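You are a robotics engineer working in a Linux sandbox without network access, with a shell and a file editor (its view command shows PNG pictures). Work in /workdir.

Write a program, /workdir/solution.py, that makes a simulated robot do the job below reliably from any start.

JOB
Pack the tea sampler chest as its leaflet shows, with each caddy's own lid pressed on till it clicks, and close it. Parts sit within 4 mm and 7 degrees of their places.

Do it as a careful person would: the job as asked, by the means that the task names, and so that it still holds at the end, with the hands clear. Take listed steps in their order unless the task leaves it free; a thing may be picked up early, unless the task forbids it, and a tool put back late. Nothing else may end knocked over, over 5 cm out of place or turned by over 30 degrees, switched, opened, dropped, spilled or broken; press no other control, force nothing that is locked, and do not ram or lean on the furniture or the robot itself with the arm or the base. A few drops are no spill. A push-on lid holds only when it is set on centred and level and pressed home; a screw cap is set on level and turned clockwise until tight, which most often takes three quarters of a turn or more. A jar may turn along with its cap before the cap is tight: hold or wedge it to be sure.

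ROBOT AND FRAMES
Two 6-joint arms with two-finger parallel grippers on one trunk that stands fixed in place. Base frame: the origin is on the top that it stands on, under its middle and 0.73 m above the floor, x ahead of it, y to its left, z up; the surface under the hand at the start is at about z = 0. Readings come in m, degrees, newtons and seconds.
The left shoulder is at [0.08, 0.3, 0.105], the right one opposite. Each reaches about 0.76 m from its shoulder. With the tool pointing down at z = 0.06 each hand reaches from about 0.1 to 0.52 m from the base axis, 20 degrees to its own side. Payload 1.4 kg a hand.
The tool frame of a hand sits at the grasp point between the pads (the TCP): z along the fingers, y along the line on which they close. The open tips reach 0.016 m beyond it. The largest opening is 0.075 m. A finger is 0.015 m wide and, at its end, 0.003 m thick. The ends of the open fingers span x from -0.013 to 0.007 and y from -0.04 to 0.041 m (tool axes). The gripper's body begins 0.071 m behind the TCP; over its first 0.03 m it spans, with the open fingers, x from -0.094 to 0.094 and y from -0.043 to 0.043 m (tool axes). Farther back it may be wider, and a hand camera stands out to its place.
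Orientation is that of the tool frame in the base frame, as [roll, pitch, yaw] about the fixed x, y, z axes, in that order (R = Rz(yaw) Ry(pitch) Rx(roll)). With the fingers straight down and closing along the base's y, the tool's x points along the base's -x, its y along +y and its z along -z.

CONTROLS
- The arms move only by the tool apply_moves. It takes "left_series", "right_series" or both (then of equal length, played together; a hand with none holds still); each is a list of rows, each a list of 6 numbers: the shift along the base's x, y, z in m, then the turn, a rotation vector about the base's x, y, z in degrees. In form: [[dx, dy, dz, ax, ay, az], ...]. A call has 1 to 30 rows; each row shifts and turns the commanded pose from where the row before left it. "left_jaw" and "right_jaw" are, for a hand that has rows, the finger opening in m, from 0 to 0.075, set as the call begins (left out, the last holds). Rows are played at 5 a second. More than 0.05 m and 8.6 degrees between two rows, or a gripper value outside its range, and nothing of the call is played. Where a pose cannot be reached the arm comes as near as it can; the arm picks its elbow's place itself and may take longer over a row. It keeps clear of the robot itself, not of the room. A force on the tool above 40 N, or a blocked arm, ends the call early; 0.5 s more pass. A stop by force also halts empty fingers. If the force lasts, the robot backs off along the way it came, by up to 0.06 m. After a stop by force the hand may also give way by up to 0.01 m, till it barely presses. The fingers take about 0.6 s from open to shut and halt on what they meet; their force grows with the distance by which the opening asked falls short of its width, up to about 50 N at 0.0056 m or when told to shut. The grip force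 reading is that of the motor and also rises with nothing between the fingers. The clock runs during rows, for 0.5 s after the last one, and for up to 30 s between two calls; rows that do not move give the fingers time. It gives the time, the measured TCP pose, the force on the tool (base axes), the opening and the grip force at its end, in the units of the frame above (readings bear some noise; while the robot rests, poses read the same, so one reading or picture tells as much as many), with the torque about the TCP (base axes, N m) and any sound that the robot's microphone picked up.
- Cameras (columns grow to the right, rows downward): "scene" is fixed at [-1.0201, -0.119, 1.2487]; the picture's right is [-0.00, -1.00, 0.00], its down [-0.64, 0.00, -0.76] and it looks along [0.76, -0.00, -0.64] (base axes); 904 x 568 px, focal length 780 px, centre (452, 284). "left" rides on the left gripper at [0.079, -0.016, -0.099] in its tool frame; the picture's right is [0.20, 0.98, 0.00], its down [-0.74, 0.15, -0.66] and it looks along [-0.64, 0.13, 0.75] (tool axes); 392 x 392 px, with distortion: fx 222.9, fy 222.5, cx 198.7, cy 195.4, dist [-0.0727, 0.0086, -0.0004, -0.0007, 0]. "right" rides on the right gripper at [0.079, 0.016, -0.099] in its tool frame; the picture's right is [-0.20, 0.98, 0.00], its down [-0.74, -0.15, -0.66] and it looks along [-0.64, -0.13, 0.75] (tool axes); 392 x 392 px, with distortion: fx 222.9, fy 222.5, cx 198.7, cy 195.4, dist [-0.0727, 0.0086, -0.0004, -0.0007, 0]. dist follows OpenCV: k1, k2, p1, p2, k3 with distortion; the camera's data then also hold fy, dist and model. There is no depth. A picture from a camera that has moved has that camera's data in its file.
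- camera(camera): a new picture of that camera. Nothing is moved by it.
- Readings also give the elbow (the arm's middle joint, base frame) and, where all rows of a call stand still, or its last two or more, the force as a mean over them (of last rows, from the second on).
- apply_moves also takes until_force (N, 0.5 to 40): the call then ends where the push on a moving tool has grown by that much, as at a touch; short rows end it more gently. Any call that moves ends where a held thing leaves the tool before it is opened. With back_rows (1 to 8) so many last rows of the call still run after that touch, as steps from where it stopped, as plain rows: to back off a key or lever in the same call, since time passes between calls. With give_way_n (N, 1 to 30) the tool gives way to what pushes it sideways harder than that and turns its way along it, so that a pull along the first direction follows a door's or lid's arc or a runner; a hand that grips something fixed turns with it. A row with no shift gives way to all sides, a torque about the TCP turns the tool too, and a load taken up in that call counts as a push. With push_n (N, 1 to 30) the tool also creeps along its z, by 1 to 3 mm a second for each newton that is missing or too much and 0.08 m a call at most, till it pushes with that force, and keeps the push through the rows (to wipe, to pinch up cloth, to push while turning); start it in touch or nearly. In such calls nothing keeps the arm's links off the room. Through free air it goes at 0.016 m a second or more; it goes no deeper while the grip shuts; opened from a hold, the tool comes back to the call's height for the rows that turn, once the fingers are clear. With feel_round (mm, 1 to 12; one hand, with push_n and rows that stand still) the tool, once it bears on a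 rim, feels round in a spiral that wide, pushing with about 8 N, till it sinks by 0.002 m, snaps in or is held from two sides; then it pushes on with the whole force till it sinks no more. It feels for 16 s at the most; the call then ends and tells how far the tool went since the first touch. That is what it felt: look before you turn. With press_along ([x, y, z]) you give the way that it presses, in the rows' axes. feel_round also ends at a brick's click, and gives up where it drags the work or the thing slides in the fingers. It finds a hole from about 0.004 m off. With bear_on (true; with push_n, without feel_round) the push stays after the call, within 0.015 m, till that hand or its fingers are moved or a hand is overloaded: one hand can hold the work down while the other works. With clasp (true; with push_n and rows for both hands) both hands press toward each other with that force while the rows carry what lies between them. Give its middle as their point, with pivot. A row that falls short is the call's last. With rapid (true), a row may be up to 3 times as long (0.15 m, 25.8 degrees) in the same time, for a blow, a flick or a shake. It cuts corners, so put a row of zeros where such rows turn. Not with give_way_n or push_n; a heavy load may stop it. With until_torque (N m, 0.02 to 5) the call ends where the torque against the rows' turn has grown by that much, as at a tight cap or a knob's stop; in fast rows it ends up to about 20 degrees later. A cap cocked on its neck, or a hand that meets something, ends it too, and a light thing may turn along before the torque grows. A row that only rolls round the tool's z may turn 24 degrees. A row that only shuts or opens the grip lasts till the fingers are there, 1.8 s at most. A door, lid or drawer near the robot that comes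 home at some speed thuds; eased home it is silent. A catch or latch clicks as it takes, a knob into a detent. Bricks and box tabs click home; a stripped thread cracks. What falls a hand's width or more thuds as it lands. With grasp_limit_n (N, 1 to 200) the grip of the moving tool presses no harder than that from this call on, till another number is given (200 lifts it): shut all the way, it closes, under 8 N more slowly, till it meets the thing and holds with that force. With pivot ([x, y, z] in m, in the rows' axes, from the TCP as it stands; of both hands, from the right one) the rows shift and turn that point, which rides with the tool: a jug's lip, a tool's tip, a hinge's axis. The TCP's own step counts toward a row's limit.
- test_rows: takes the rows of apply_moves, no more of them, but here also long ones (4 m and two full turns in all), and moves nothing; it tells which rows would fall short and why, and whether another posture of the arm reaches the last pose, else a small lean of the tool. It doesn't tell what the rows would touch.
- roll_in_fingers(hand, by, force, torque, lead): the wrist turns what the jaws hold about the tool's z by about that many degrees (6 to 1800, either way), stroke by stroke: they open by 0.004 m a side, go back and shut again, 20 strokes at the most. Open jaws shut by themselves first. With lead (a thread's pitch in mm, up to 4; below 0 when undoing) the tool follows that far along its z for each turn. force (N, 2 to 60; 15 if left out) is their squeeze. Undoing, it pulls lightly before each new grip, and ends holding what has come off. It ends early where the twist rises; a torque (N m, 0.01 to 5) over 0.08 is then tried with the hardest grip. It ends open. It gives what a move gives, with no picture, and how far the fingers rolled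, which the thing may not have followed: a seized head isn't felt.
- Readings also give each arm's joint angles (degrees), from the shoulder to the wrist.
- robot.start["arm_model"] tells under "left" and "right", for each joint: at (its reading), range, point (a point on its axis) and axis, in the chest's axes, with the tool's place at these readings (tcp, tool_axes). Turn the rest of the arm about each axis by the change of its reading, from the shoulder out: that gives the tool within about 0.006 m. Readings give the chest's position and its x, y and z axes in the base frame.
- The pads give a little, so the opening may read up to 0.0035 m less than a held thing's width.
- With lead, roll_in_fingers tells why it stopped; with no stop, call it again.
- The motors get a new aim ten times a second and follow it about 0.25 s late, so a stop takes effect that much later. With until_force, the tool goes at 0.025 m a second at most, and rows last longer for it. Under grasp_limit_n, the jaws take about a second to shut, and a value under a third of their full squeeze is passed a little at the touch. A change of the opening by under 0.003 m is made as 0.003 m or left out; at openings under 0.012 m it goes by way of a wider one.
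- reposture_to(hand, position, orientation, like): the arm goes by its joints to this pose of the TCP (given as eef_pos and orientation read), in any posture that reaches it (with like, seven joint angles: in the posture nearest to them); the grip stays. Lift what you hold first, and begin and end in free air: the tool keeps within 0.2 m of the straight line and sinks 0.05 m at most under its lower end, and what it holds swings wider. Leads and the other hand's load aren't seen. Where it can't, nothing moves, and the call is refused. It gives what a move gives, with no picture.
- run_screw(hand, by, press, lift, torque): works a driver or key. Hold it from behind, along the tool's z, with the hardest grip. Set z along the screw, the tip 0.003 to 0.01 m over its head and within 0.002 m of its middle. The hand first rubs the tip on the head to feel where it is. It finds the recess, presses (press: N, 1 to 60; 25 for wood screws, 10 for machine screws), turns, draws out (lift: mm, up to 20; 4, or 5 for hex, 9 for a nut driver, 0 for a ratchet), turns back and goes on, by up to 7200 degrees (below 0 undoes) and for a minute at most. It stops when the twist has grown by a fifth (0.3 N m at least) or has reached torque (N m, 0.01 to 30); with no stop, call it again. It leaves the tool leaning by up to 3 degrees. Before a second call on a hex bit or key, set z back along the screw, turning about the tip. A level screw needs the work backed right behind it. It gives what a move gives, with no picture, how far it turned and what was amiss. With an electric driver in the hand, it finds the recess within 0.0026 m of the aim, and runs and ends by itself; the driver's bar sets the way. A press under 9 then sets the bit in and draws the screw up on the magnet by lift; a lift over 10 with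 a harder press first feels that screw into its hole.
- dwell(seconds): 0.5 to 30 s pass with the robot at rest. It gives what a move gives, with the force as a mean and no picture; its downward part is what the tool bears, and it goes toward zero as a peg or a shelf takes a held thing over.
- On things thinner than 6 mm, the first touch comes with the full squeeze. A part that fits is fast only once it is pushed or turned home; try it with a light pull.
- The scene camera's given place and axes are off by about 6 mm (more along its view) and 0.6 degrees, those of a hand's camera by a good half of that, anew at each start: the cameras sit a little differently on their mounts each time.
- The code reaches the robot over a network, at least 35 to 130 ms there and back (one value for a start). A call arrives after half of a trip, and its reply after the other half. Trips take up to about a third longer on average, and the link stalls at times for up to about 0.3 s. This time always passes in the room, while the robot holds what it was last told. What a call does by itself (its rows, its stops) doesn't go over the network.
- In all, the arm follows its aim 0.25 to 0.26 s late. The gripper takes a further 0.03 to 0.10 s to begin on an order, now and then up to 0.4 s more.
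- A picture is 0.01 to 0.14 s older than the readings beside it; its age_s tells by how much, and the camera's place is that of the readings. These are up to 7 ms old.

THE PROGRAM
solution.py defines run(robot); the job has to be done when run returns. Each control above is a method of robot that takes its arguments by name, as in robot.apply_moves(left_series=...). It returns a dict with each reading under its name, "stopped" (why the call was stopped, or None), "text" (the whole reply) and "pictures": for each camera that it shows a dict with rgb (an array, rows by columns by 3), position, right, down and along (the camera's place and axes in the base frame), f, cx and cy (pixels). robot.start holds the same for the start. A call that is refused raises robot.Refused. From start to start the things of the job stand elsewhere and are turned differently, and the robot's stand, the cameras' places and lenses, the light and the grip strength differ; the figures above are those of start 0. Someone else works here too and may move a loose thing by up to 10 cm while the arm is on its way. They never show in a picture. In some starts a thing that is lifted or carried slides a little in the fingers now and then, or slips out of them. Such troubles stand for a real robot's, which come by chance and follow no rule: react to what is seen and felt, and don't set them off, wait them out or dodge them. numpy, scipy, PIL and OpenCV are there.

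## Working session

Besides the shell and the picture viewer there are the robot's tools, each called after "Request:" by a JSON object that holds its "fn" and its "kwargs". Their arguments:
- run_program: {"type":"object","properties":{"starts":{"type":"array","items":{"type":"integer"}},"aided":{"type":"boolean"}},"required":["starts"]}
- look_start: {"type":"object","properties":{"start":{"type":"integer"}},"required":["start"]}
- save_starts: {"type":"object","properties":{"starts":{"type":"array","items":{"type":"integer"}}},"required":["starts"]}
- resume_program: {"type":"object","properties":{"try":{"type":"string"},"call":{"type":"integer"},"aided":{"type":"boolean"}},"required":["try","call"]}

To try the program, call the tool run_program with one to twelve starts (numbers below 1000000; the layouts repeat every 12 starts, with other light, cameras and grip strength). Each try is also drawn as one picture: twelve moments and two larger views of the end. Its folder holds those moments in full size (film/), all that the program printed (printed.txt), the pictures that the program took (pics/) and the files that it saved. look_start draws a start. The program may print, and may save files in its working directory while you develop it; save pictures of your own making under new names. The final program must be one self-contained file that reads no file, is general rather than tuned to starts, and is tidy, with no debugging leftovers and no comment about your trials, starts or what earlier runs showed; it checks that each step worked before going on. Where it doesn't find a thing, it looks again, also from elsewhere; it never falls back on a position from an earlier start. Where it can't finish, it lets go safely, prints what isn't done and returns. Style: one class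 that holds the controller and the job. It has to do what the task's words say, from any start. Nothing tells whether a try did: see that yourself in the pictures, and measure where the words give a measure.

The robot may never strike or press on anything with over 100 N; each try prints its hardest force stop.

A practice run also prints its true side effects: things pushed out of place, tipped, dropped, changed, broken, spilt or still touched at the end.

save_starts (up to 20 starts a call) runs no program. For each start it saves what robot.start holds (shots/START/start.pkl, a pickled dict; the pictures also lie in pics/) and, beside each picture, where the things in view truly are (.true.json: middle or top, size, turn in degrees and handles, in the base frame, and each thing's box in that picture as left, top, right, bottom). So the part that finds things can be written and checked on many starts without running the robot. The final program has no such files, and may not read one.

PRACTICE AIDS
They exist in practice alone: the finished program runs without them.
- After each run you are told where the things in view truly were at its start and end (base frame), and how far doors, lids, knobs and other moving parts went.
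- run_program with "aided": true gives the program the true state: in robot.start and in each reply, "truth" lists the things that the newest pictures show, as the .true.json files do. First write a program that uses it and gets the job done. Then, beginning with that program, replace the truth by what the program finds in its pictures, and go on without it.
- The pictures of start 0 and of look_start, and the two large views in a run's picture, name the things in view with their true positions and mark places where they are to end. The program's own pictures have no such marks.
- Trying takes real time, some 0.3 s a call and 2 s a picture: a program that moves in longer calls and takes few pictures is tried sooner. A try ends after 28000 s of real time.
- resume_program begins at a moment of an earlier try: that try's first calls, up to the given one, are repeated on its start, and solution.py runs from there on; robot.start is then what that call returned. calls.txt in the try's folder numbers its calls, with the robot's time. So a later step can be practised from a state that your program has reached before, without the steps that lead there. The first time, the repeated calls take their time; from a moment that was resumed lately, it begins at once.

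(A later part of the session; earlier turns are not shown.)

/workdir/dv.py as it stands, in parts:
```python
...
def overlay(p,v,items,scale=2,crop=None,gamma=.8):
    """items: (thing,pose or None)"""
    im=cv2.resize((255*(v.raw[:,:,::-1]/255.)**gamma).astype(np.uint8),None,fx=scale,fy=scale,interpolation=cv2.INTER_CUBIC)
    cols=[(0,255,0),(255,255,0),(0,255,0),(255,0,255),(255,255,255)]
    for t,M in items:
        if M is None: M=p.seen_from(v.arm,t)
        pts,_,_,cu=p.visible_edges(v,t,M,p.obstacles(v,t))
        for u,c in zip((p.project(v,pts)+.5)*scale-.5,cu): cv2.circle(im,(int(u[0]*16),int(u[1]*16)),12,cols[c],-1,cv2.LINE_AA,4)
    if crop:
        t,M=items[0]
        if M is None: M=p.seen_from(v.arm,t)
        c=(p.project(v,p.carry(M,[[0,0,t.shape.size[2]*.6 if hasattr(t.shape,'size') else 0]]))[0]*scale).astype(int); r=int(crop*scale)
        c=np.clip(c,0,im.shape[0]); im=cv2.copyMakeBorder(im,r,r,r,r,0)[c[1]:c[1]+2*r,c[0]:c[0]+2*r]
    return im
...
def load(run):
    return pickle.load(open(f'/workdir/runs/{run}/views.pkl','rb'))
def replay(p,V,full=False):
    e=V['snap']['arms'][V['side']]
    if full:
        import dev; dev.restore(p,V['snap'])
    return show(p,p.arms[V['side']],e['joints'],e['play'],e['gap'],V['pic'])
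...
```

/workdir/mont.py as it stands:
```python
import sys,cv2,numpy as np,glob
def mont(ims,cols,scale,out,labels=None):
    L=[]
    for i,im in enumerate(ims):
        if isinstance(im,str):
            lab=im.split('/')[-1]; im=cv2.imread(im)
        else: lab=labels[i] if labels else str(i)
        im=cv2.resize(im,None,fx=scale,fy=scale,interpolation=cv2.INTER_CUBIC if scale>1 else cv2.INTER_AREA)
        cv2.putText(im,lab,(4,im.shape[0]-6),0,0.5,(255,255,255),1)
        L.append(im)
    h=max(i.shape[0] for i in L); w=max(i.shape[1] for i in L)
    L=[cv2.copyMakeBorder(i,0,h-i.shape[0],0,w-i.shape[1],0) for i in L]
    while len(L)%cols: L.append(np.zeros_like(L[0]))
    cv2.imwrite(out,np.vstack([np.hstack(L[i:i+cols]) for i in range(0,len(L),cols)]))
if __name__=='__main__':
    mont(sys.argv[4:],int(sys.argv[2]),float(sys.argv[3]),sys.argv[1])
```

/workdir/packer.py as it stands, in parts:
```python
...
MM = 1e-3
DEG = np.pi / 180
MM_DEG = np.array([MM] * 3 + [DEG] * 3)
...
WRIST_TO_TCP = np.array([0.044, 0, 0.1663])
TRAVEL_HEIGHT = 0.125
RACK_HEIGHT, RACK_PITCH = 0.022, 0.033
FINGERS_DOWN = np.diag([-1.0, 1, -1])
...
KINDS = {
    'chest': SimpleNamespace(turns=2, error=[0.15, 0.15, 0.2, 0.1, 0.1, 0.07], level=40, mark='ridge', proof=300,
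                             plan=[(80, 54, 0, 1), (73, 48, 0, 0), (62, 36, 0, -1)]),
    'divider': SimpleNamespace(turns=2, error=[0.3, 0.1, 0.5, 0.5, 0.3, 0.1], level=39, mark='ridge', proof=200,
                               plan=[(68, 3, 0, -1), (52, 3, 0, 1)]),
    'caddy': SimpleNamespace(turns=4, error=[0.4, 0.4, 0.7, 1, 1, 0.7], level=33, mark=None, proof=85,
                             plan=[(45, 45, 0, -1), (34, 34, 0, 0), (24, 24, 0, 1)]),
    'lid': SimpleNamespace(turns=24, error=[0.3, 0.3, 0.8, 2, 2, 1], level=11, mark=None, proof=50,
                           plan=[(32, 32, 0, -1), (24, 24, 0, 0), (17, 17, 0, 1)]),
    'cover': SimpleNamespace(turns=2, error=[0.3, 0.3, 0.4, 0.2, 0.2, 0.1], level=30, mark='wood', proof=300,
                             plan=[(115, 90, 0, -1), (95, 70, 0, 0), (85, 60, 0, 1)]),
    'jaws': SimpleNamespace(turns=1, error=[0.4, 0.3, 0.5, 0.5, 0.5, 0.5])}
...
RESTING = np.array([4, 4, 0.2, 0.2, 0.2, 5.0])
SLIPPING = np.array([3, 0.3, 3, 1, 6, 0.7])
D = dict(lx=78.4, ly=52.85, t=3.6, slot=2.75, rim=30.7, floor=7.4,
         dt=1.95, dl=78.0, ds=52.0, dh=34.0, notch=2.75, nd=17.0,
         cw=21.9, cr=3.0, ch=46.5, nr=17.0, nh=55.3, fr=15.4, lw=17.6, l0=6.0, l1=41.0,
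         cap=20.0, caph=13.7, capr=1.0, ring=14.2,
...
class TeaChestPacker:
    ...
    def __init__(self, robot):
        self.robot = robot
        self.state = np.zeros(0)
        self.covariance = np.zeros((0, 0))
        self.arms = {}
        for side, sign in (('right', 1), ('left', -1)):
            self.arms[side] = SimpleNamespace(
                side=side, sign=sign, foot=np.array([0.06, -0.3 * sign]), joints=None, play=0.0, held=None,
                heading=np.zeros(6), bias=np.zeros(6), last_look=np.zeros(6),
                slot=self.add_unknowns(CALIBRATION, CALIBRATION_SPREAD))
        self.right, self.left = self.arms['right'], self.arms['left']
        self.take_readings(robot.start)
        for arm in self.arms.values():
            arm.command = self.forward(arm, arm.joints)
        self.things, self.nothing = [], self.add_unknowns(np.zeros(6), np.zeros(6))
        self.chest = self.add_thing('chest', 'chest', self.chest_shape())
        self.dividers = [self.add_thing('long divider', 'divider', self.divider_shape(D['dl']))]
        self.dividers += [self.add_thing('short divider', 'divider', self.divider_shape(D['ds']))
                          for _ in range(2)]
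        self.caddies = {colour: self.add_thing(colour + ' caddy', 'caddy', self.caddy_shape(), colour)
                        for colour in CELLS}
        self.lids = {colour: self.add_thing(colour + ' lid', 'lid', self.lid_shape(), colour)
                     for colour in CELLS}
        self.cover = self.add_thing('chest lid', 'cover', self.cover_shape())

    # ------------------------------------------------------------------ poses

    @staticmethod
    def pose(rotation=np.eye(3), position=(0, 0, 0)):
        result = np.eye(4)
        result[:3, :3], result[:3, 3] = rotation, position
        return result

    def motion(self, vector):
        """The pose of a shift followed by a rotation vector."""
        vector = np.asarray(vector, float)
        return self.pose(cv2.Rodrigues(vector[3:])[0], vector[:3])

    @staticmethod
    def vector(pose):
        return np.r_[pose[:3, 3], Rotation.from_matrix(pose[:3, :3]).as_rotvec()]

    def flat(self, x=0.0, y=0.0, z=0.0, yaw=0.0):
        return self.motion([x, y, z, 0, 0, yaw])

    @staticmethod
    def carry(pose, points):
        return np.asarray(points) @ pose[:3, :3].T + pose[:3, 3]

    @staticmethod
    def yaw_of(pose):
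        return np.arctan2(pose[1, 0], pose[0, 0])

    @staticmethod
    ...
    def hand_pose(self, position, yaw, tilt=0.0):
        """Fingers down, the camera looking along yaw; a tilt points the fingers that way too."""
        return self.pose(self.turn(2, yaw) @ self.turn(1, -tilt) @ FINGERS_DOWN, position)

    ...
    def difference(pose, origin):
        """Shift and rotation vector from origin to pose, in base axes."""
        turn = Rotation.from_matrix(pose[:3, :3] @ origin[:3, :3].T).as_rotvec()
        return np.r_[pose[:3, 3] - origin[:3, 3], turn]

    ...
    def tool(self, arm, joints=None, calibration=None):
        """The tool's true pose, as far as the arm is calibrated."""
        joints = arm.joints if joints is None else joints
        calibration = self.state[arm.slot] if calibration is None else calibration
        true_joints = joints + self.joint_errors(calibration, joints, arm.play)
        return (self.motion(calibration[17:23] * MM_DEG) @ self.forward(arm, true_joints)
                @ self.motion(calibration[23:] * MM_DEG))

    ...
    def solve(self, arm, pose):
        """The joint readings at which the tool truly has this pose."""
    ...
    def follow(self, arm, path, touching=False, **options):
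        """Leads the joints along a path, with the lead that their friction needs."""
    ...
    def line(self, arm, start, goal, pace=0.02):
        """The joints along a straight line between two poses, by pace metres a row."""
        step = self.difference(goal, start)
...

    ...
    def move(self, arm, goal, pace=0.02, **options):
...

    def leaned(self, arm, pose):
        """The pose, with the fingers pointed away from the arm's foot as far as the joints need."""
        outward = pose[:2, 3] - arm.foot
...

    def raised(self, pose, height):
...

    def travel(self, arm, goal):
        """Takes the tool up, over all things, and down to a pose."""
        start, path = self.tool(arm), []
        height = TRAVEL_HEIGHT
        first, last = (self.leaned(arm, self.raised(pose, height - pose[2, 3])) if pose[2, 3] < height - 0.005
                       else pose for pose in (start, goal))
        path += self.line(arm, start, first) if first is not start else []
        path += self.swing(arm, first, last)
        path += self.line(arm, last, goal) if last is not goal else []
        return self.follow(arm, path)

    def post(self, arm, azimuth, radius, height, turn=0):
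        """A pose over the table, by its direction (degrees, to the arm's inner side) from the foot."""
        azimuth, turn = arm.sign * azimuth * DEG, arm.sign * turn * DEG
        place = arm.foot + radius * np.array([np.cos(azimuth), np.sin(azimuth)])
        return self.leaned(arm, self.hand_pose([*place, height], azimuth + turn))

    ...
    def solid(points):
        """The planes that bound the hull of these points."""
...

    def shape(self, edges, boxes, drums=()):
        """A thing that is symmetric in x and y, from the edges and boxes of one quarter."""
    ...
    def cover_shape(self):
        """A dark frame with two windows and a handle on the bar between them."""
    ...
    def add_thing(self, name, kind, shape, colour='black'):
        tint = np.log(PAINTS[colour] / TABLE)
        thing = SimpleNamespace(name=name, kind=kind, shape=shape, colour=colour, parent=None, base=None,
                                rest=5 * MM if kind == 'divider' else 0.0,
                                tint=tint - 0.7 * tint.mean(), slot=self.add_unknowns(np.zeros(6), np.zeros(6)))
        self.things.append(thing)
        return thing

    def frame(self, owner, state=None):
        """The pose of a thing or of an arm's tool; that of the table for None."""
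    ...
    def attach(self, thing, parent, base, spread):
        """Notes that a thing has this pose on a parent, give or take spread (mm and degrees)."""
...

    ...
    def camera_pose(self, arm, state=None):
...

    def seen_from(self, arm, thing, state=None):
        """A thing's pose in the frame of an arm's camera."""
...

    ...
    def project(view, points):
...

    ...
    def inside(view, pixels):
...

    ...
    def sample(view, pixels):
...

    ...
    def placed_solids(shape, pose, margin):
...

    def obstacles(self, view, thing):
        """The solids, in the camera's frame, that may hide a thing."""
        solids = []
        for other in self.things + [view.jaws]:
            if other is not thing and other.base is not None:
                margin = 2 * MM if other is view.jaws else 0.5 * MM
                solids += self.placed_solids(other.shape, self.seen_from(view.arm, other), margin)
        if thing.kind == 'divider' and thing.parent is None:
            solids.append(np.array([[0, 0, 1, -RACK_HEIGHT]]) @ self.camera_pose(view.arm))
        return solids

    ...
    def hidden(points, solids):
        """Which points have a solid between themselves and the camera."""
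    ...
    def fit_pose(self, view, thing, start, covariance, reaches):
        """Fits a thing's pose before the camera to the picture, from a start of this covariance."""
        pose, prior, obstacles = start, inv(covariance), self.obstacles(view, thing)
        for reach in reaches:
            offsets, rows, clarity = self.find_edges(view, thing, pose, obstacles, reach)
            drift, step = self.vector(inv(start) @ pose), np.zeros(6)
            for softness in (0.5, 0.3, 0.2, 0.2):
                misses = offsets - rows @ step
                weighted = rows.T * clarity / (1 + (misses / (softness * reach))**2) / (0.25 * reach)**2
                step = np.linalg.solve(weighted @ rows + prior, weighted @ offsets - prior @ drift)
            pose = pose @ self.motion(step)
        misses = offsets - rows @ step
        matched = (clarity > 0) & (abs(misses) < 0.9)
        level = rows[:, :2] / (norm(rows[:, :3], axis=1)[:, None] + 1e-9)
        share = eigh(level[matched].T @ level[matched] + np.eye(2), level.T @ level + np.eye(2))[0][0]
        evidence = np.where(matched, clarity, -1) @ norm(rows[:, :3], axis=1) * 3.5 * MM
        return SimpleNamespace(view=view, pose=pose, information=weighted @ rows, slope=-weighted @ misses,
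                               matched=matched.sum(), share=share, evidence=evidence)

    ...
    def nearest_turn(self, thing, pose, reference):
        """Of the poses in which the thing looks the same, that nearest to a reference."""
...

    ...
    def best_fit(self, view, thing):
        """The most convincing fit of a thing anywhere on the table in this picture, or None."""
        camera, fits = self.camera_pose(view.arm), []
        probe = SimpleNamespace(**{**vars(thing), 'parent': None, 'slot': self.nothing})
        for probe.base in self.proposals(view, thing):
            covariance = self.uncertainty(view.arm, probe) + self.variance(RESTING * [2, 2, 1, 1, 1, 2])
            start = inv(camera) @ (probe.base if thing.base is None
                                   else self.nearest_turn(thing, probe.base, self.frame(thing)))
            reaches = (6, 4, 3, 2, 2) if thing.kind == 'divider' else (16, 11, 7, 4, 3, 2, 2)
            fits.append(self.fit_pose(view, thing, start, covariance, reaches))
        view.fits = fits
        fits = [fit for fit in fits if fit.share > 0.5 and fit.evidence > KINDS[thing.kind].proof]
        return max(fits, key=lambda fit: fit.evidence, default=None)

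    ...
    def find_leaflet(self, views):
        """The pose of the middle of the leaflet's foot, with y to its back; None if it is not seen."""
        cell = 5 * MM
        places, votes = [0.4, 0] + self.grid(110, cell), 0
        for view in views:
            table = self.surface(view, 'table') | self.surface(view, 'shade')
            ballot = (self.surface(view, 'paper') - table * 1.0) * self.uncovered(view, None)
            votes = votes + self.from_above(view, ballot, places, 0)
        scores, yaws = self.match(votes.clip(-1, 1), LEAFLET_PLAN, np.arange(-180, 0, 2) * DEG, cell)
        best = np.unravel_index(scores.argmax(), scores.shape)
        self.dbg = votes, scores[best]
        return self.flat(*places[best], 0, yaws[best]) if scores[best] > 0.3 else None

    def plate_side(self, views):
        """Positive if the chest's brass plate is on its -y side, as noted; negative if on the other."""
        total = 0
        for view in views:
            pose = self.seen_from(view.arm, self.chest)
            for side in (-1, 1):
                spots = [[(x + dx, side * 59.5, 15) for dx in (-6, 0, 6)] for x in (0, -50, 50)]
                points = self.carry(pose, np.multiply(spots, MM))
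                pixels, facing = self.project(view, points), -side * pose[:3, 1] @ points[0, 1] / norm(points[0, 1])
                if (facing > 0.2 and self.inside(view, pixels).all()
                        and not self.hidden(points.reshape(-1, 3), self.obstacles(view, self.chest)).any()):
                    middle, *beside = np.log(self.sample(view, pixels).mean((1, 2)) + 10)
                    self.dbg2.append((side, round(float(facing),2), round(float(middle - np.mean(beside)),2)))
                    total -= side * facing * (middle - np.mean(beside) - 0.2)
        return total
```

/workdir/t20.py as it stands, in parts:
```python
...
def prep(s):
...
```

View /workdir/v/a.png

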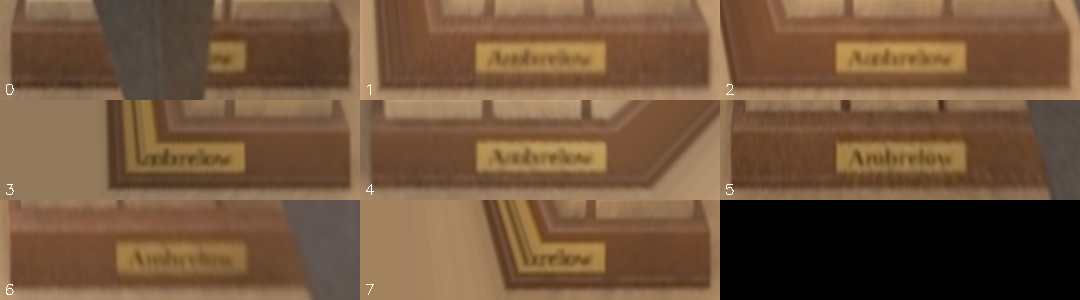

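```bash
cd /workdir && python - <<'E'
s=open('packer.py').read()
s=s[:s.index("    def plate_side(self")].replace("        self.dbg = votes, scores[best]\n","").replace("        view.fits = fits\n","")
s+='''    def plate_side(self, view):
        """Positive if the chest's brass plate is on the side noted as -y, negative if on the other."""
        pose = self.seen_from(view.arm, self.chest)
        side = -np.sign(pose[:3, 1] @ pose[:3, 3])
        spots = np.array([(x, side * 59.5, z) for x in range(-72, 73, 4) for z in (11, 21)])
        points = self.carry(pose, spots * MM)
        pixels = self.project(view, points)
        shown = self.inside(view, pixels) & ~self.hidden(points, self.obstacles(view, self.chest, pose))
        light = np.log(self.sample(view, pixels[None])[0, :, 1] + 10)
        plate, wood = light[shown & (abs(spots[:, 0]) < 29)], light[shown & (abs(spots[:, 0]) > 37)]
        if min(len(plate), len(wood)) < 8:
            return 0.0
        return -side * (np.median(plate) - np.median(wood) - 0.22)

    # ------------------------------------------------------------------ looking round

    def bearing(self, arm, pose):
        """A pose's direction (degrees, to the arm's inner side) and distance from the arm's foot."""
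        x, y = pose[:2, 3] - arm.foot
        return arm.sign * np.arctan2(y, x) / DEG, np.hypot(x, y)

    def look_from(self, arm, pose):
        self.travel(arm, pose)
        return self.take_picture(arm)

    def sight(self, view, thing):
        """Finds a thing in a picture, where it is expected or elsewhere."""
        return thing.base is not None and self.track(view, thing) or self.search([view], thing)

    def locate(self, thing, arm=None):
        """Looks for a thing: round where it was last seen, then all over the table."""
        posts = [(self.arms[side], *post) for side in SURVEY for post in SURVEY[side]]
        if arm and thing.base is not None:
            azimuth, radius = self.bearing(arm, self.frame(thing))
            posts = [(arm, np.clip(azimuth + aside, *SWEEP[arm.side]), np.clip(radius - back, 0.16, 0.34), turn)
                     for aside, back, turn in ((0, 0.02, 0), (-15, 0.05, 30), (15, 0.05, -30))] + posts
        posts += [(*post[:3], turn) for turn in (-45, 45) for post in posts[-10:]]
        for looker, azimuth, radius, turn in posts:
            if not (arm and arm.held and looker is not arm):
                if self.search([self.look_from(looker, self.post(looker, azimuth, radius, 0.14, turn))], thing):
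                    return
        raise RuntimeError(f'the {thing.name} cannot be found')

    def calibrate_camera(self, arm):
        """Finds how the camera sits on its mount, by the fingers at two openings."""
        for opening in (0.03, 0.07):
            view = self.take_picture(arm)
            self.track(view, view.jaws)
            self.set_jaw(arm, opening)

    def study_chest(self):
        """Looks at the chest from several sides, which calibrates the arm, and finds its front."""
        arm, front = self.right, 0.0
        for back, turn, height, tilt in CHEST_VIEWS:
            chest = self.frame(self.chest)
            across = chest[:3, 1] * np.sign(chest[:2, 1] @ (chest[:2, 3] - arm.foot))
            azimuth = self.bearing(arm, chest)[0] * DEG
            yaw = np.arctan2(across[1], across[0]) if turn is None else azimuth + turn * DEG
            view = self.look_from(arm, self.leaned(arm, self.hand_pose(
                chest[:3, 3] - back * across + [0, 0, height], yaw, tilt * DEG)))
            if not self.sight(view, self.chest):
                self.locate(self.chest, arm)
            elif turn is None:
                front += self.plate_side(view)
        if front < 0:
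            self.attach(self.chest, None, self.frame(self.chest) @ self.flat(yaw=np.pi), RESTING)

    def survey(self):
        """Calibrates the arms and notes where everything stands."""
        self.calibrate_camera(self.left)
        self.park(self.left)
        self.calibrate_camera(self.right)
        self.locate(self.chest)
        self.study_chest()
        views = [self.look_from(self.right, self.post(self.right, azimuth, radius, 0.14, turn))
                 for azimuth, radius, turn in SURVEY['right']]
        for thing in self.things[1:]:
            self.search(views, thing)
        leaflet = self.find_leaflet(views)
        if leaflet is not None:
            lean = self.motion([0, 0, 0, -LEAFLET_LEAN, 0, 0])
            self.fixtures += [self.box((-215, 215), (0, 300), (0, 300)) @ inv(leaflet @ lean),
                              self.box((-900, 900), (WALL_BEHIND, 900), (0, 900)) @ inv(leaflet)]
        for divider in self.dividers:
            if divider.base is not None:
                self.fixtures.append(self.box((-90, 90), (-20, 20), (-5, 16)) @ inv(self.frame(divider)))

    # ------------------------------------------------------------------ room for the hand

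    def box(self, xs, ys, zs):
        return self.solid([(x, y, z) for x in xs for y in ys for z in zs])

    @staticmethod
    def hand_points(opening):
        """Points over the fingers, the gripper and the wrist in the tool frame, and the room each needs."""
        points = []
        for z in np.r_[15, 12:-47:-4]:
            front = np.interp(-z, [-15, -12, 46], [5.5, 8.8, 64])
            thickness = np.interp(-z, [-13, 11.5, 46], [3.4, 9.25, 36])
            points += [(x, side * (opening / MM / 2 - 0.5 + y), z, max(0, -z / 12))
                       for x in np.linspace(-front, 7, 4) for y in (0, thickness) for side in (-1, 1)]
        for z in (-71, -105):
            points += [(x, y, z, 6) for x in np.linspace(-94, 94, 9) for y in (-43, -15, 15, 43)]
            points += [(x, y, z + 9, 6) for x in (-60, -26, 8) for y in (-94, -68, 68, 94)]
        points += [(70 * np.cos(angle) - 44, 70 * np.sin(angle), -140, 6) for angle in np.arange(12) * 30 * DEG]
        return np.array(points) * MM

    def surroundings(self, arm, *left_out):
        """The solids that an arm has to keep clear of."""
        other = self.left if arm is self.right else self.right
        solids = self.fixtures + [self.box((-100, 100), (-100, 100), (-250, 15)) @ inv(self.tool(other))]
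        for thing in self.things:
            if thing.base is not None and not any(thing is spared for spared in left_out):
                solids += self.placed_solids(thing.shape, self.frame(thing), 0)
        return solids

    def room(self, pose, points, solids):
        """How far points of the hand stay from the solids; negative if they reach into one."""
        planes, firsts = np.vstack(solids), np.cumsum([0] + [len(solid) for solid in solids[:-1]])
        distances = self.carry(pose, points[:, :3]) @ planes[:, :3].T + planes[:, 3]
        return (np.maximum.reduceat(distances, firsts, axis=1).min(1) - points[:, 3]).min()

    def ease(self, arm, pose, lift, points, solids):
        """A score for working at a pose and straight above it."""
        margin = min(self.margin(arm, pose), self.margin(arm, self.raised(pose, lift))) / DEG
        if margin < 1:
            return OUT_OF_REACH + margin
        room = min(self.room(self.raised(pose, height), points, solids) for height in (0, lift)) / MM
        twist = abs(self.solve(arm, pose)[4:]) @ [0.1, 0.02] / DEG
        return min(margin, 6) + 2 * min(room, 8) + 10 * min(room + 2, 0) - twist

    def best_turn(self, arm, thing, pose, grasp, opening, solids):
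        """Of a thing's like turns at a pose, that which suits a grasp best, and its score."""
        kind, points = KINDS[thing.kind], self.hand_points(opening)
        turns = [self.flat(yaw=2 * np.pi * step / kind.turns) for step in range(kind.turns)]
        scores = [self.ease(arm, pose @ turn @ grasp, kind.lift, points, solids) for turn in turns]
        return turns[np.argmax(scores)], max(scores)

    def plan(self, arm, thing, source, target, steepest):
        """The easiest grasp for taking a thing from one pose to another, or None."""
        kind, solids, ways = KINDS[thing.kind], self.surroundings(arm, thing), []
        for tilt in range(0, steepest + 1, 5):
            grasp = self.hand_pose([thing.handhold, 0, kind.pinch], 0, tilt * DEG) @ self.flat(z=-PINCH)
            turn, taking = self.best_turn(arm, thing, source, grasp, kind.opening, solids)
            leaving = self.best_turn(arm, thing, target, grasp, kind.width, solids)[1]
            if min(taking, leaving) > -20:
                ways.append(SimpleNamespace(grasp=grasp, turn=turn, tilt=tilt, score=taking + leaving - 0.4 * tilt))
        return max(ways, key=lambda way: way.score, default=None)

    # ------------------------------------------------------------------ taking and leaving

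    def gripping(self, arm, thing):
        return abs(arm.gap - KINDS[thing.kind].width + 1.5 * MM) < 2.4 * MM + 0.02 * arm.gap

    def take(self, arm, thing, target, steepest):
        """Takes a thing so that it can be put at a target.  Tells whether the hand holds it."""
        kind = KINDS[thing.kind]
        for _ in range(4):
            way = self.plan(arm, thing, self.frame(thing), target, steepest)
            if way is None:
                return False
            hover = self.raised(self.frame(thing) @ way.turn @ way.grasp, kind.hover)
            self.travel(arm, hover, **{arm.side + '_jaw': kind.opening})
            if not self.sight(self.take_picture(arm), thing):
                self.locate(thing, arm)
            goal = self.frame(thing) @ way.turn @ way.grasp
            miss = self.difference(self.raised(goal, kind.hover), self.tool(arm))
            if norm(miss[:3]) < 10 * MM and norm(miss[3:]) < 8 * DEG:
                break
        else:
            return False
        self.move(arm, self.raised(goal, kind.hover * 0.8), 0.008)
        self.move(arm, goal, 0.008)
        if not self.track(self.take_picture(arm), thing):
            self.move(arm, self.raised(goal, kind.hover))
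            return False
        for _ in range(3):
            goal = self.frame(thing) @ way.turn @ way.grasp
            miss = self.difference(goal, self.tool(arm))
            if norm(miss[:3]) > 1.6 * MM or norm(miss[3:]) > 1.2 * DEG:
                self.move(arm, goal, 0.004)
        self.set_jaw(arm, 0.0, kind.force)
        if not self.gripping(arm, thing):
            self.set_jaw(arm, kind.opening)
            self.move(arm, self.raised(goal, kind.hover))
            return False
        offset = self.vector(way.grasp @ inv(self.tool(arm)) @ self.frame(thing) @ way.turn)
        self.attach(thing, arm, inv(way.grasp) @ self.motion(offset * [1, 0, 1, 0, 1, 0]), GRIPPED)
        arm.held = thing
        self.move(arm, self.raised(self.tool(arm), kind.lift), 0.008)
        return True

    def in_hand(self, arm):
        return inv(self.tool(arm)) @ self.frame(arm.held)

    def bring(self, arm, holder, seat):
        """Carries the held thing over its seat on a holder.  Returns the seat, turned to suit."""
        thing = arm.held
        kind = KINDS[thing.kind]
        for _ in range(4):
            grasp = inv(self.in_hand(arm))
            seat = seat @ self.best_turn(arm, thing, self.frame(holder) @ seat, grasp, kind.width,
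                                         self.surroundings(arm, thing))[0]
            self.travel(arm, self.raised(self.frame(holder) @ seat @ grasp, kind.lift))
            view = self.take_picture(arm)
            self.track(view, thing)
            if holder and not self.sight(view, self.chest):
                self.locate(self.chest, arm)
            if holder and holder is not self.chest:
                self.track(view, holder)
            if norm(self.misfit(thing, holder, seat)[:2]) < 8 * MM:
                break
        return seat

    def misfit(self, thing, holder, seat):
        """A thing's shift and turn from its seat on a holder, in the seat's axes."""
        pose = self.frame(thing)
        return self.vector(inv(self.nearest_turn(thing, self.frame(holder) @ seat, pose)) @ pose)

    def lower_to(self, arm, holder, seat, aim, height, **options):
        """Takes the held thing to a height over its seat, off by aim.  Returns its misfit."""
        goal = self.frame(holder) @ seat @ self.motion(aim + [0, 0, height, 0, 0, 0]) @ inv(self.in_hand(arm))
        self.move(arm, goal, 0.004, **options)
        return self.misfit(arm.held, holder, seat)

    def insert(self, arm, holder, seat):
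        """Lowers the held thing into its seat, lifting it and trying again where it catches."""
        thing, aim = arm.held, np.zeros(6)
        height = KINDS[thing.kind].entry + 4 * MM
        self.lower_to(arm, holder, seat, aim, height)
        view = self.take_picture(arm)
        for seen in (thing, self.chest):
            self.track(view, seen)
        catches = 0
        while catches < 14:
            depth = max(height - 11 * MM, -5 * MM)
            misfit = self.lower_to(arm, holder, seat, aim, depth, touching=True)
            height = misfit[2]
            if height < 2 * MM:
                return True
            if height > depth + 3.5 * MM:
                catches += 1
                aim -= 0.5 * misfit * [1, 1, 0, 0, 0, 1]
                height = self.lower_to(arm, holder, seat, aim, height + 4 * MM, touching=True)[2]
        return False

    def release(self, arm, holder):
        """Opens the fingers and takes them up, out of the way."""
        thing = arm.held
        kind = KINDS[thing.kind]
        self.attach(thing, holder, inv(self.frame(holder)) @ self.frame(thing), RELEASED)
        arm.held = None
        self.move(arm, self.tool(arm), touching=True)
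        self.set_jaw(arm, kind.width + kind.slack)
        self.move(arm, self.raised(self.tool(arm), kind.hover), 0.008)
'''
# motion: travel
old=s[s.index("    def travel(self, arm, goal):"):s.index("    def post(self")]
new='''    def aloft(self, arm, pose):
        """The pose, raised and leaned till the fingers and what they hold are above all things."""
        points = self.carry(self.in_hand(arm), arm.held.shape.hulls[0]) if arm.held else [[0, 0, 0.016]]
        for _ in range(4):
            lack = TRAVEL_HEIGHT - self.carry(pose, points)[:, 2].min()
            if lack > 2 * MM:
                pose = self.leaned(arm, self.raised(pose, lack))
        return pose

    def travel(self, arm, goal, **options):
        """Takes the tool over all things to a pose; nearer to the arm's foot if that leaves more room."""
        other = self.left if arm is self.right else self.right
        if not other.parked:
            self.park(other)
        arm.parked, start = False, self.tool(arm)
        step = self.difference(goal, start)
        if norm(step[:2]) < 0.012 and norm(step[3:]) < 10 * DEG:
            return self.move(arm, goal, **options)
        first, last = self.aloft(arm, start), self.aloft(arm, goal)
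        inner = [self.aloft(arm, self.post(arm, np.clip(azimuth, *SWEEP[arm.side]), np.clip(radius, 0.18, 0.28), 0.12))
                 for azimuth, radius in (self.bearing(arm, first), self.bearing(arm, last))]
        points, swings = self.hand_points(arm.gap), []
        for stops in ([first, last], [first, inner[0], last], [first, inner[1], last], [first, *inner, last]):
            swings.append([joints for leg in zip(stops, stops[1:]) for joints in self.swing(arm, *leg)])
        swing = max(swings, key=lambda swing: min(
            0.005, *(self.room(self.tool(arm, joints), points, self.fixtures) for joints in swing[1:-1])))
        path = self.line(arm, start, first) if first is not start else []
        path += swing + (self.line(arm, last, goal) if last is not goal else [])
        return self.follow(arm, path, **options)

    def park(self, arm):
        other = self.left if arm is self.right else self.right
        was_parked, other.parked = other.parked, True
        self.travel(arm, self.post(arm, *PARKED[arm.side]))
        arm.parked, other.parked = True, was_parked

'''
s=s.replace(old,new)
s=s.replace("TRAVEL_HEIGHT = 0.125\n","""TRAVEL_HEIGHT = 0.088
PINCH = 0.009
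OUT_OF_REACH = -1000
LEAFLET_LEAN, WALL_BEHIND = 26 * DEG, 135
# Posts of the hands, by direction from the arm's foot (degrees, to its inner side) and distance.
PARKED = {'right': (-15, 0.2, 0.125), 'left': (5, 0.14, 0.125)}
SWEEP = {'right': (-60, 70), 'left': (5, 70)}
SURVEY = {'right': [(10, 0.35, 0), (-15, 0.35, 0), (-38, 0.33, 0), (-20, 0.18, 0), (20, 0.18, 0),
                    (60, 0.17, 0), (62, 0.31, 0), (35, 0.31, 0)],
          'left': [(20, 0.17, 0), (60, 0.17, 0), (55, 0.28, 0)]}
# Views of the chest: distance before its middle, turn of the hand (None: facing it), height and tilt.
CHEST_VIEWS = [(0.06, None, 0.12, 0), (0, -85, 0.1, 0), (0, 0, 0.14, 0), (0, 85, 0.1, 0), (0.03, None, 0.09, 25)]
""")
s=s.replace("SLIPPING = np.array([3, 0.3, 3, 1, 6, 0.7])\n","SLIPPING = np.array([3, 0.3, 3, 1, 6, 0.7])\nGRIPPED = np.array([1, 0.3, 1, 0.5, 1, 0.3])\nRELEASED = np.array([1, 1, 1.5, 1, 1, 1.5])\n")
s=s.replace("held=None,\n","held=None, parked=False,\n")
s=s.replace("""level=39, mark='ridge', proof=200,
                               plan=[(68, 3, 0, -1), (52, 3, 0, 1)]),""","""level=39, mark='ridge', proof=200,
                               plan=[(68, 3, 0, -1), (52, 3, 0, 1)], width=0.004, opening=0.024, slack=0.012,
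                               pinch=0.027, force=40, hover=0.035, lift=0.045, entry=0.033, steepest=20),""")
s=s.replace("""(24, 24, 0, 1)]),""","""(24, 24, 0, 1)], width=0.044, opening=0.066, slack=0.004,
                             pinch=0.0405, force=40, hover=0.04, lift=0.065, entry=0.034, steepest=20),""")
s=s.replace("""(17, 17, 0, 1)]),""","""(17, 17, 0, 1)], width=0.04, opening=0.06, slack=0.005,
                           pinch=0.0095, force=35, hover=0.035, lift=0.028, entry=0.009, steepest=25),""")
s=s.replace("""(85, 60, 0, 1)]),""","""(85, 60, 0, 1)], width=0.011, opening=0.04, slack=0.015,
                             pinch=0.054, force=50, hover=0.035, lift=0.05, entry=0.0093, steepest=35),""")
s=s.replace("rest=5 * MM if kind == 'divider' else 0.0,","rest=5 * MM if kind == 'divider' else 0.0, handhold=19 * MM if name == 'short divider' else 0.0,")
s=s.replace("""        self.cover = self.add_thing('chest lid', 'cover', self.cover_shape())
""","""        self.cover = self.add_thing('chest lid', 'cover', self.cover_shape())
        self.fixtures = [self.box((-22, 22), (-22, 22), (0, 900)), self.box((-50, 50), (-50, 50), (0, 70))]
        self.fixtures += [self.box((-10, 120), (y - 100, y + 100), (0, 25)) for y in (-300, 300)]
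""")
# obstacles with children following the hypothesis
old=s[s.index("    def obstacles(self, view, thing):"):s.index("    @staticmethod\n    def hidden")]
new='''    @staticmethod
    def rides_on(thing, holder):
        while thing is not None and thing is not holder:
            thing = getattr(thing, 'parent', None)
        return thing is not None

    def obstacles(self, view, thing, pose):
        """The solids, in the camera's frame, that may hide a thing at this pose."""
        solids, camera = [], self.camera_pose(view.arm)
        for other in self.things + [view.jaws]:
            if other is not thing and other.base is not None:
                origin = pose @ inv(self.frame(thing)) if self.rides_on(other, thing) else inv(camera)
                solids += self.placed_solids(other.shape, origin @ self.frame(other),
                                             2 * MM if other is view.jaws else 0.5 * MM)
        if thing.kind == 'divider' and thing.parent is None:
            solids.append(np.array([[0, 0, 1, -RACK_HEIGHT]]) @ camera)
        return solids

'''
s=s.replace(old,new).replace("inv(covariance), self.obstacles(view, thing)","inv(covariance), self.obstacles(view, thing, start)")
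s=s.replace("""            if other is not thing and other.base is not None:
                for hull in""","""            if other.base is not None and not self.rides_on(other, thing):
                for hull in""")
open('packer.py','w').write(s)
d=open('dv.py').read().replace("p.obstacles(v,t))","p.obstacles(v,t,M))"); open('dv.py','w').write(d)
E
cat > dev.py <<'E'
# dev harness: records views, counts calls, checkpoints for resume
import sys,pickle,time,os,copy,traceback,numpy as np,cv2
sys.path.insert(0,'/workdir')
import packer as P
from packer import *
np.set_printoptions(precision=1,suppress=True,linewidth=170)
LOG=[None]
def log(*a):
    if LOG[0] is None: LOG[0]=open('dev.txt','w',buffering=1)
    print(*a,file=LOG[0])
class Tap:
    def __init__(s,robot): s.r=robot; s.start=robot.start; s.Refused=robot.Refused; s.n=0; s.truth=robot.start.get('truth'); s.log=[]; s.t=0
    def __getattr__(s,name):
        f=getattr(s.r,name)
        def g(**k):
            s.n+=1; r=f(**k); s.truth=r.get('truth') or s.truth; s.t=r.get('t',s.t)
            if 'pictures' in r and r['pictures']: s.pic=r['pictures']
            s.log.append((s.n,name,k,{a:b for a,b in r.items() if a not in('pictures','truth')}))
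            odd={a:b for a,b in r.items() if a not in s.start and a not in('taken','truth','stopped') and 'mean' not in a}
            if r.get('stopped') or odd: log('  !! #%d'%s.n,r.get('stopped'),odd)
            return r
        return g
def snapshot(p):
    ids={id(t):i for i,t in enumerate(p.things)}
    ref=lambda o:None if o is None else o.side if hasattr(o,'joints') else ids[id(o)]
    return dict(state=p.state.copy(),cov=p.covariance.astype(np.float32) if False else p.covariance.copy(),
      things=[{**{k:copy.deepcopy(v) for k,v in vars(t).items() if k not in('shape','parent','holder','seat','handhold')},'parent':ref(t.parent)} for t in p.things],
      arms={s:{**{k:copy.deepcopy(v) for k,v in vars(a).items() if k!='held'},'held':ref(a.held)} for s,a in p.arms.items()},
      extra={k:copy.deepcopy(v) for k,v in vars(p).items() if k in('fixtures','done')})
def restore(p,d):
    ref=lambda o:None if o is None else p.arms[o] if isinstance(o,str) else p.things[o]
    p.state,p.covariance=d['state'].copy(),d['cov'].astype(float)
    for t,e in zip(p.things,d['things']): vars(t).update(copy.deepcopy(e)); t.parent=ref(e['parent'])
    for s,e in d['arms'].items(): vars(p.arms[s]).update(copy.deepcopy(e)); p.arms[s].held=ref(e['held'])
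    vars(p).update(copy.deepcopy(d['extra']))
def nm(t): return getattr(t,'name','jaws')
class Dev(P.TeaChestPacker):
    def __init__(s,robot):
        s.views=[]; s.marks={}; super().__init__(Tap(robot)); s.t0=time.time()
    def take_picture(s,arm):
        d=snapshot(s); v=super().take_picture(arm)
        s.views.append(dict(n=s.robot.n,side=arm.side,snap=d,pic=s.robot.pic[arm.side],truth=s.robot.truth,by=[f.name for f in traceback.extract_stack()[-5:-1]])); v.index=len(s.views)-1
        return v
    def fit_pose(s,*a): s.lastfit=f=super().fit_pose(*a); return f
    def track(s,v,t):
        b=s.seen_from(v.arm,t); ok=super().track(v,t); f=s.lastfit
        log(f'   v{v.index} track {nm(t)} {ok} n{f.matched} s{f.share:.2f} e{f.evidence:.0f}',s.vector(inv(b)@s.seen_from(v.arm,t))/MM_DEG); return ok
    def search(s,vs,t):
        ok=super().search(vs,t); log(f'   v{vs[0].index} search {t.name} {ok}',s.frame(t)[:3,3]/MM if ok else ''); return ok
    def plan(s,arm,t,*a):
        w=super().plan(arm,t,*a); log(f'  plan {arm.side} {t.name}',w and (w.tilt,round(w.score))); return w
    def lower_to(s,arm,h,seat,aim,height,**k):
        m=super().lower_to(arm,h,seat,aim,height,**k); log(f'   #{s.robot.n} to {height/MM:.1f} ->',m/MM_DEG,'F',arm.force); return m
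    def set_jaw(s,arm,o,*a):
        super().set_jaw(arm,o,*a); log(f'   #{s.robot.n} jaw {o/MM:.0f} -> {arm.gap/MM:.1f}',s.reply[arm.side+'_finger_force'])
    def mark(s,name):
        s.marks[name]=(s.robot.n,snapshot(s)); log('== %s call %d t %.0f real %.0f'%(name,s.robot.n,s.robot.t,time.time()-s.t0))
    def resume(s,run,name):
        n,d=pickle.load(open(f'/workdir/runs/{run}/marks.pkl','rb'))[name]; restore(s,d); s.robot.n=n
    def save(s):
        pickle.dump(s.views,open('views.pkl','wb')); pickle.dump(s.marks,open('marks.pkl','wb')); pickle.dump(s.robot.log,open('log.pkl','wb'))
    def true(s,name):
        return [t for t in s.robot.truth or [] if t['name']==name]
E
cat > solution.py <<'E'
import sys; sys.path.insert(0,'/workdir')
from dev import *
def run(robot):
    p=Dev(robot); a=p.right
    try:
        p.survey(); p.mark('surveyed')
        seats=[p.flat(z=.0074),p.flat(.0255,0,.0074,np.pi/2),p.flat(-.0255,0,.0074,np.pi/2)]
        for i,(t,seat) in enumerate(zip(p.dividers,seats)):
            if not p.take(a,t,p.frame(p.chest)@seat,20): print('no take'); break
            p.mark(f'took{i}')
            seat=p.bring(a,p.chest,seat); p.mark(f'brought{i}')
            ok=p.insert(a,p.chest,seat); p.release(a,p.chest)
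            v=p.take_picture(a); p.track(v,p.chest); p.track(v,t); print(ok,p.misfit(t,p.chest,seat)/MM_DEG); p.mark(f'put{i}')
            if not ok: break
    finally: p.save()
E
cat > t24.py <<'E'
from t20 import *
import time
V,p,T,G=prep(14); vs=[replay(p,V[i]) for i in range(2,12)]
print([round(float(p.plate_side(v)),2) for v in vs])
for t in p.dividers: p.search(vs[2:3],t)
for t,seat in zip(p.dividers,[p.flat(z=.0074),p.flat(.0255,0,.0074,np.pi/2),p.flat(-.0255,0,.0074,np.pi/2)]):
    t0=time.time(); w=p.plan(p.right,t,p.frame(t),p.frame(p.chest)@seat,20); print(w and (w.tilt,w.score,p.solve(p.right,p.frame(t)@w.turn@w.grasp)/DEG),time.time()-t0)
E
python t24.py
```

```text
[0.51, 0.43, 0.51, 0.0, -0.2, 0.0, 0.0, 0.0, 0.34, -0.24]
(0, np.float64(41.22245906774084), array([ 76.01,  -5.65, 130.22,  56.65,  -0.93,  62.78])) 0.03046894073486328
(0, np.float64(40.62129269792284), array([ 90.71, -16.33, 138.59,  58.97,  -0.9 ,  48.12])) 0.026804447174072266
(0, np.float64(40.65789660529832), array([ 84.82,  -9.97, 133.85,  57.34,  -0.92,  53.94])) 0.02545785903930664
```

Request:
{"fn": "run_program", "kwargs": {"starts": [12,14], "aided": true}}

```text
start 12: the program ran to its end; ended at 175 s after 102 calls; force stops 0; side effects: none; picture: runs/009_start12/film.png
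truly, at the start (base frame, m): sampler chest middle [0.371, -0.062, 0.02], turned -41.0 degrees; long divider middle [0.165, -0.124, 0.022], turned -34.0 degrees; short divider middle [0.129, -0.179, 0.022], turned -34.0 degrees; short divider middle [0.147, -0.152, 0.022], turned -34.0 degrees; small red caddy middle [0.266, 0.162, 0.028], turned -49.0 degrees; small yellow caddy middle [0.19, -0.031, 0.028], turned -11.0 degrees; small green caddy middle [0.294, 0.274, 0.028], turned -24.0 degrees; small blue caddy middle [0.111, 0.056, 0.028], turned -30.0 degrees; small purple caddy middle [0.352, 0.111, 0.028], turned -18.0 degrees; small black caddy middle [0.198, 0.104, 0.028], turned -68.0 degrees; glazed chest lid middle [0.554, -0.183, 0.033], turned -46.0 degrees; red caddy lid middle [0.345, -0.343, 0.007], turned -75.0 degrees; yellow caddy lid middle [0.483, -0.359, 0.007], turned -24.0 degrees; green caddy lid middle [0.387, -0.244, 0.007], turned -30.0 degrees; blue caddy lid middle [0.495, -0.269, 0.007], turned -34.0 degrees; purple caddy lid middle [0.42, -0.307, 0.007], turned -62.0 degrees
truly, at the end (base frame, m): sampler chest middle [0.37, -0.062, 0.02], turned -41.0 degrees; long divider middle [0.37, -0.063, 0.023], turned 139.0 degrees; short divider middle [0.39, -0.078, 0.04], turned -131.0 degrees; short divider middle [0.147, -0.151, 0.022], turned -34.0 degrees; small red caddy middle [0.266, 0.162, 0.028], turned -49.0 degrees; small yellow caddy middle [0.19, -0.031, 0.028], turned -11.0 degrees; small green caddy middle [0.294, 0.274, 0.028], turned -24.0 degrees; small blue caddy middle [0.111, 0.056, 0.028], turned -30.0 degrees; small purple caddy middle [0.352, 0.111, 0.028], turned -18.0 degrees; small black caddy middle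 [0.198, 0.104, 0.028], turned -68.0 degrees; glazed chest lid middle [0.554, -0.183, 0.033], turned -46.0 degrees; red caddy lid middle [0.345, -0.343, 0.007], turned -75.0 degrees; yellow caddy lid middle [0.483, -0.359, 0.007], turned -24.0 degrees; green caddy lid middle [0.387, -0.244, 0.007], turned -30.0 degrees; purple caddy lid middle [0.42, -0.307, 0.007], turned -62.0 degrees; leaflet middle [0.545, 0.124, 0.133], turned -46.0 degrees
True [ 0.3 -0.6 -2.1 -0.  -0.5 -0.2]
False [-0.8 -0.1 14.4  0.2  0.7  1.7]

start 14: the program ran to its end; ended at 150 s after 83 calls; force stops 0; side effects: none; picture: runs/009_start14/film.png
truly, at the start (base frame, m): sampler chest middle [0.345, -0.195, 0.02], turned -52.0 degrees; long divider middle [0.145, -0.108, 0.022], turned -41.0 degrees; short divider middle [0.102, -0.158, 0.022], turned -41.0 degrees; short divider middle [0.124, -0.133, 0.022], turned -41.0 degrees; small red caddy middle [0.249, 0.012, 0.028], turned -47.0 degrees; small yellow caddy middle [0.242, -0.088, 0.028], turned -44.0 degrees; small green caddy middle [0.102, 0.07, 0.028], turned -69.0 degrees; small blue caddy middle [0.196, 0.062, 0.028], turned -54.0 degrees; small purple caddy middle [0.349, -0.026, 0.028], turned -67.0 degrees; small black caddy middle [0.175, -0.02, 0.028], turned -50.0 degrees; glazed chest lid middle [0.621, -0.347, 0.033], turned -57.0 degrees; red caddy lid middle [0.429, -0.553, 0.007], turned -20.0 degrees; yellow caddy lid middle [0.531, -0.471, 0.007], turned -46.0 degrees; green caddy lid middle [0.257, -0.411, 0.007], turned -22.0 degrees; blue caddy lid middle [0.491, -0.405, 0.007], turned -17.0 degrees; purple caddy lid middle [0.355, -0.45, 0.007], turned -28.0 degrees
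truly, at the end (base frame, m): sampler chest middle [0.345, -0.195, 0.02], turned -52.0 degrees; long divider middle [0.346, -0.196, 0.035], turned 128.0 degrees; short divider middle [0.101, -0.158, 0.022], turned -41.0 degrees; short divider middle [0.123, -0.133, 0.022], turned -41.0 degrees; small red caddy middle [0.249, 0.012, 0.028], turned -47.0 degrees; small yellow caddy middle [0.242, -0.088, 0.028], turned -44.0 degrees; small green caddy middle [0.102, 0.07, 0.028], turned -69.0 degrees; small blue caddy middle [0.196, 0.062, 0.028], turned -54.0 degrees; small purple caddy middle [0.349, -0.026, 0.028], turned -67.0 degrees; small black caddy middle [0.175, -0.02, 0.028], turned -50.0 degrees; glazed chest lid middle [0.621, -0.347, 0.033], turned -57.0 degrees; red caddy lid middle [0.429, -0.553, 0.007], turned -20.0 degrees; yellow caddy lid middle [0.531, -0.471, 0.007], turned -46.0 degrees; green caddy lid middle [0.257, -0.411, 0.007], turned -22.0 degrees; blue caddy lid middle [0.491, -0.405, 0.007], turned -17.0 degrees; purple caddy lid middle [0.355, -0.45, 0.007], turned -28.0 degrees
False [ 0.9 -0.  11.4 -0.1 -2.6 -0.6]
```

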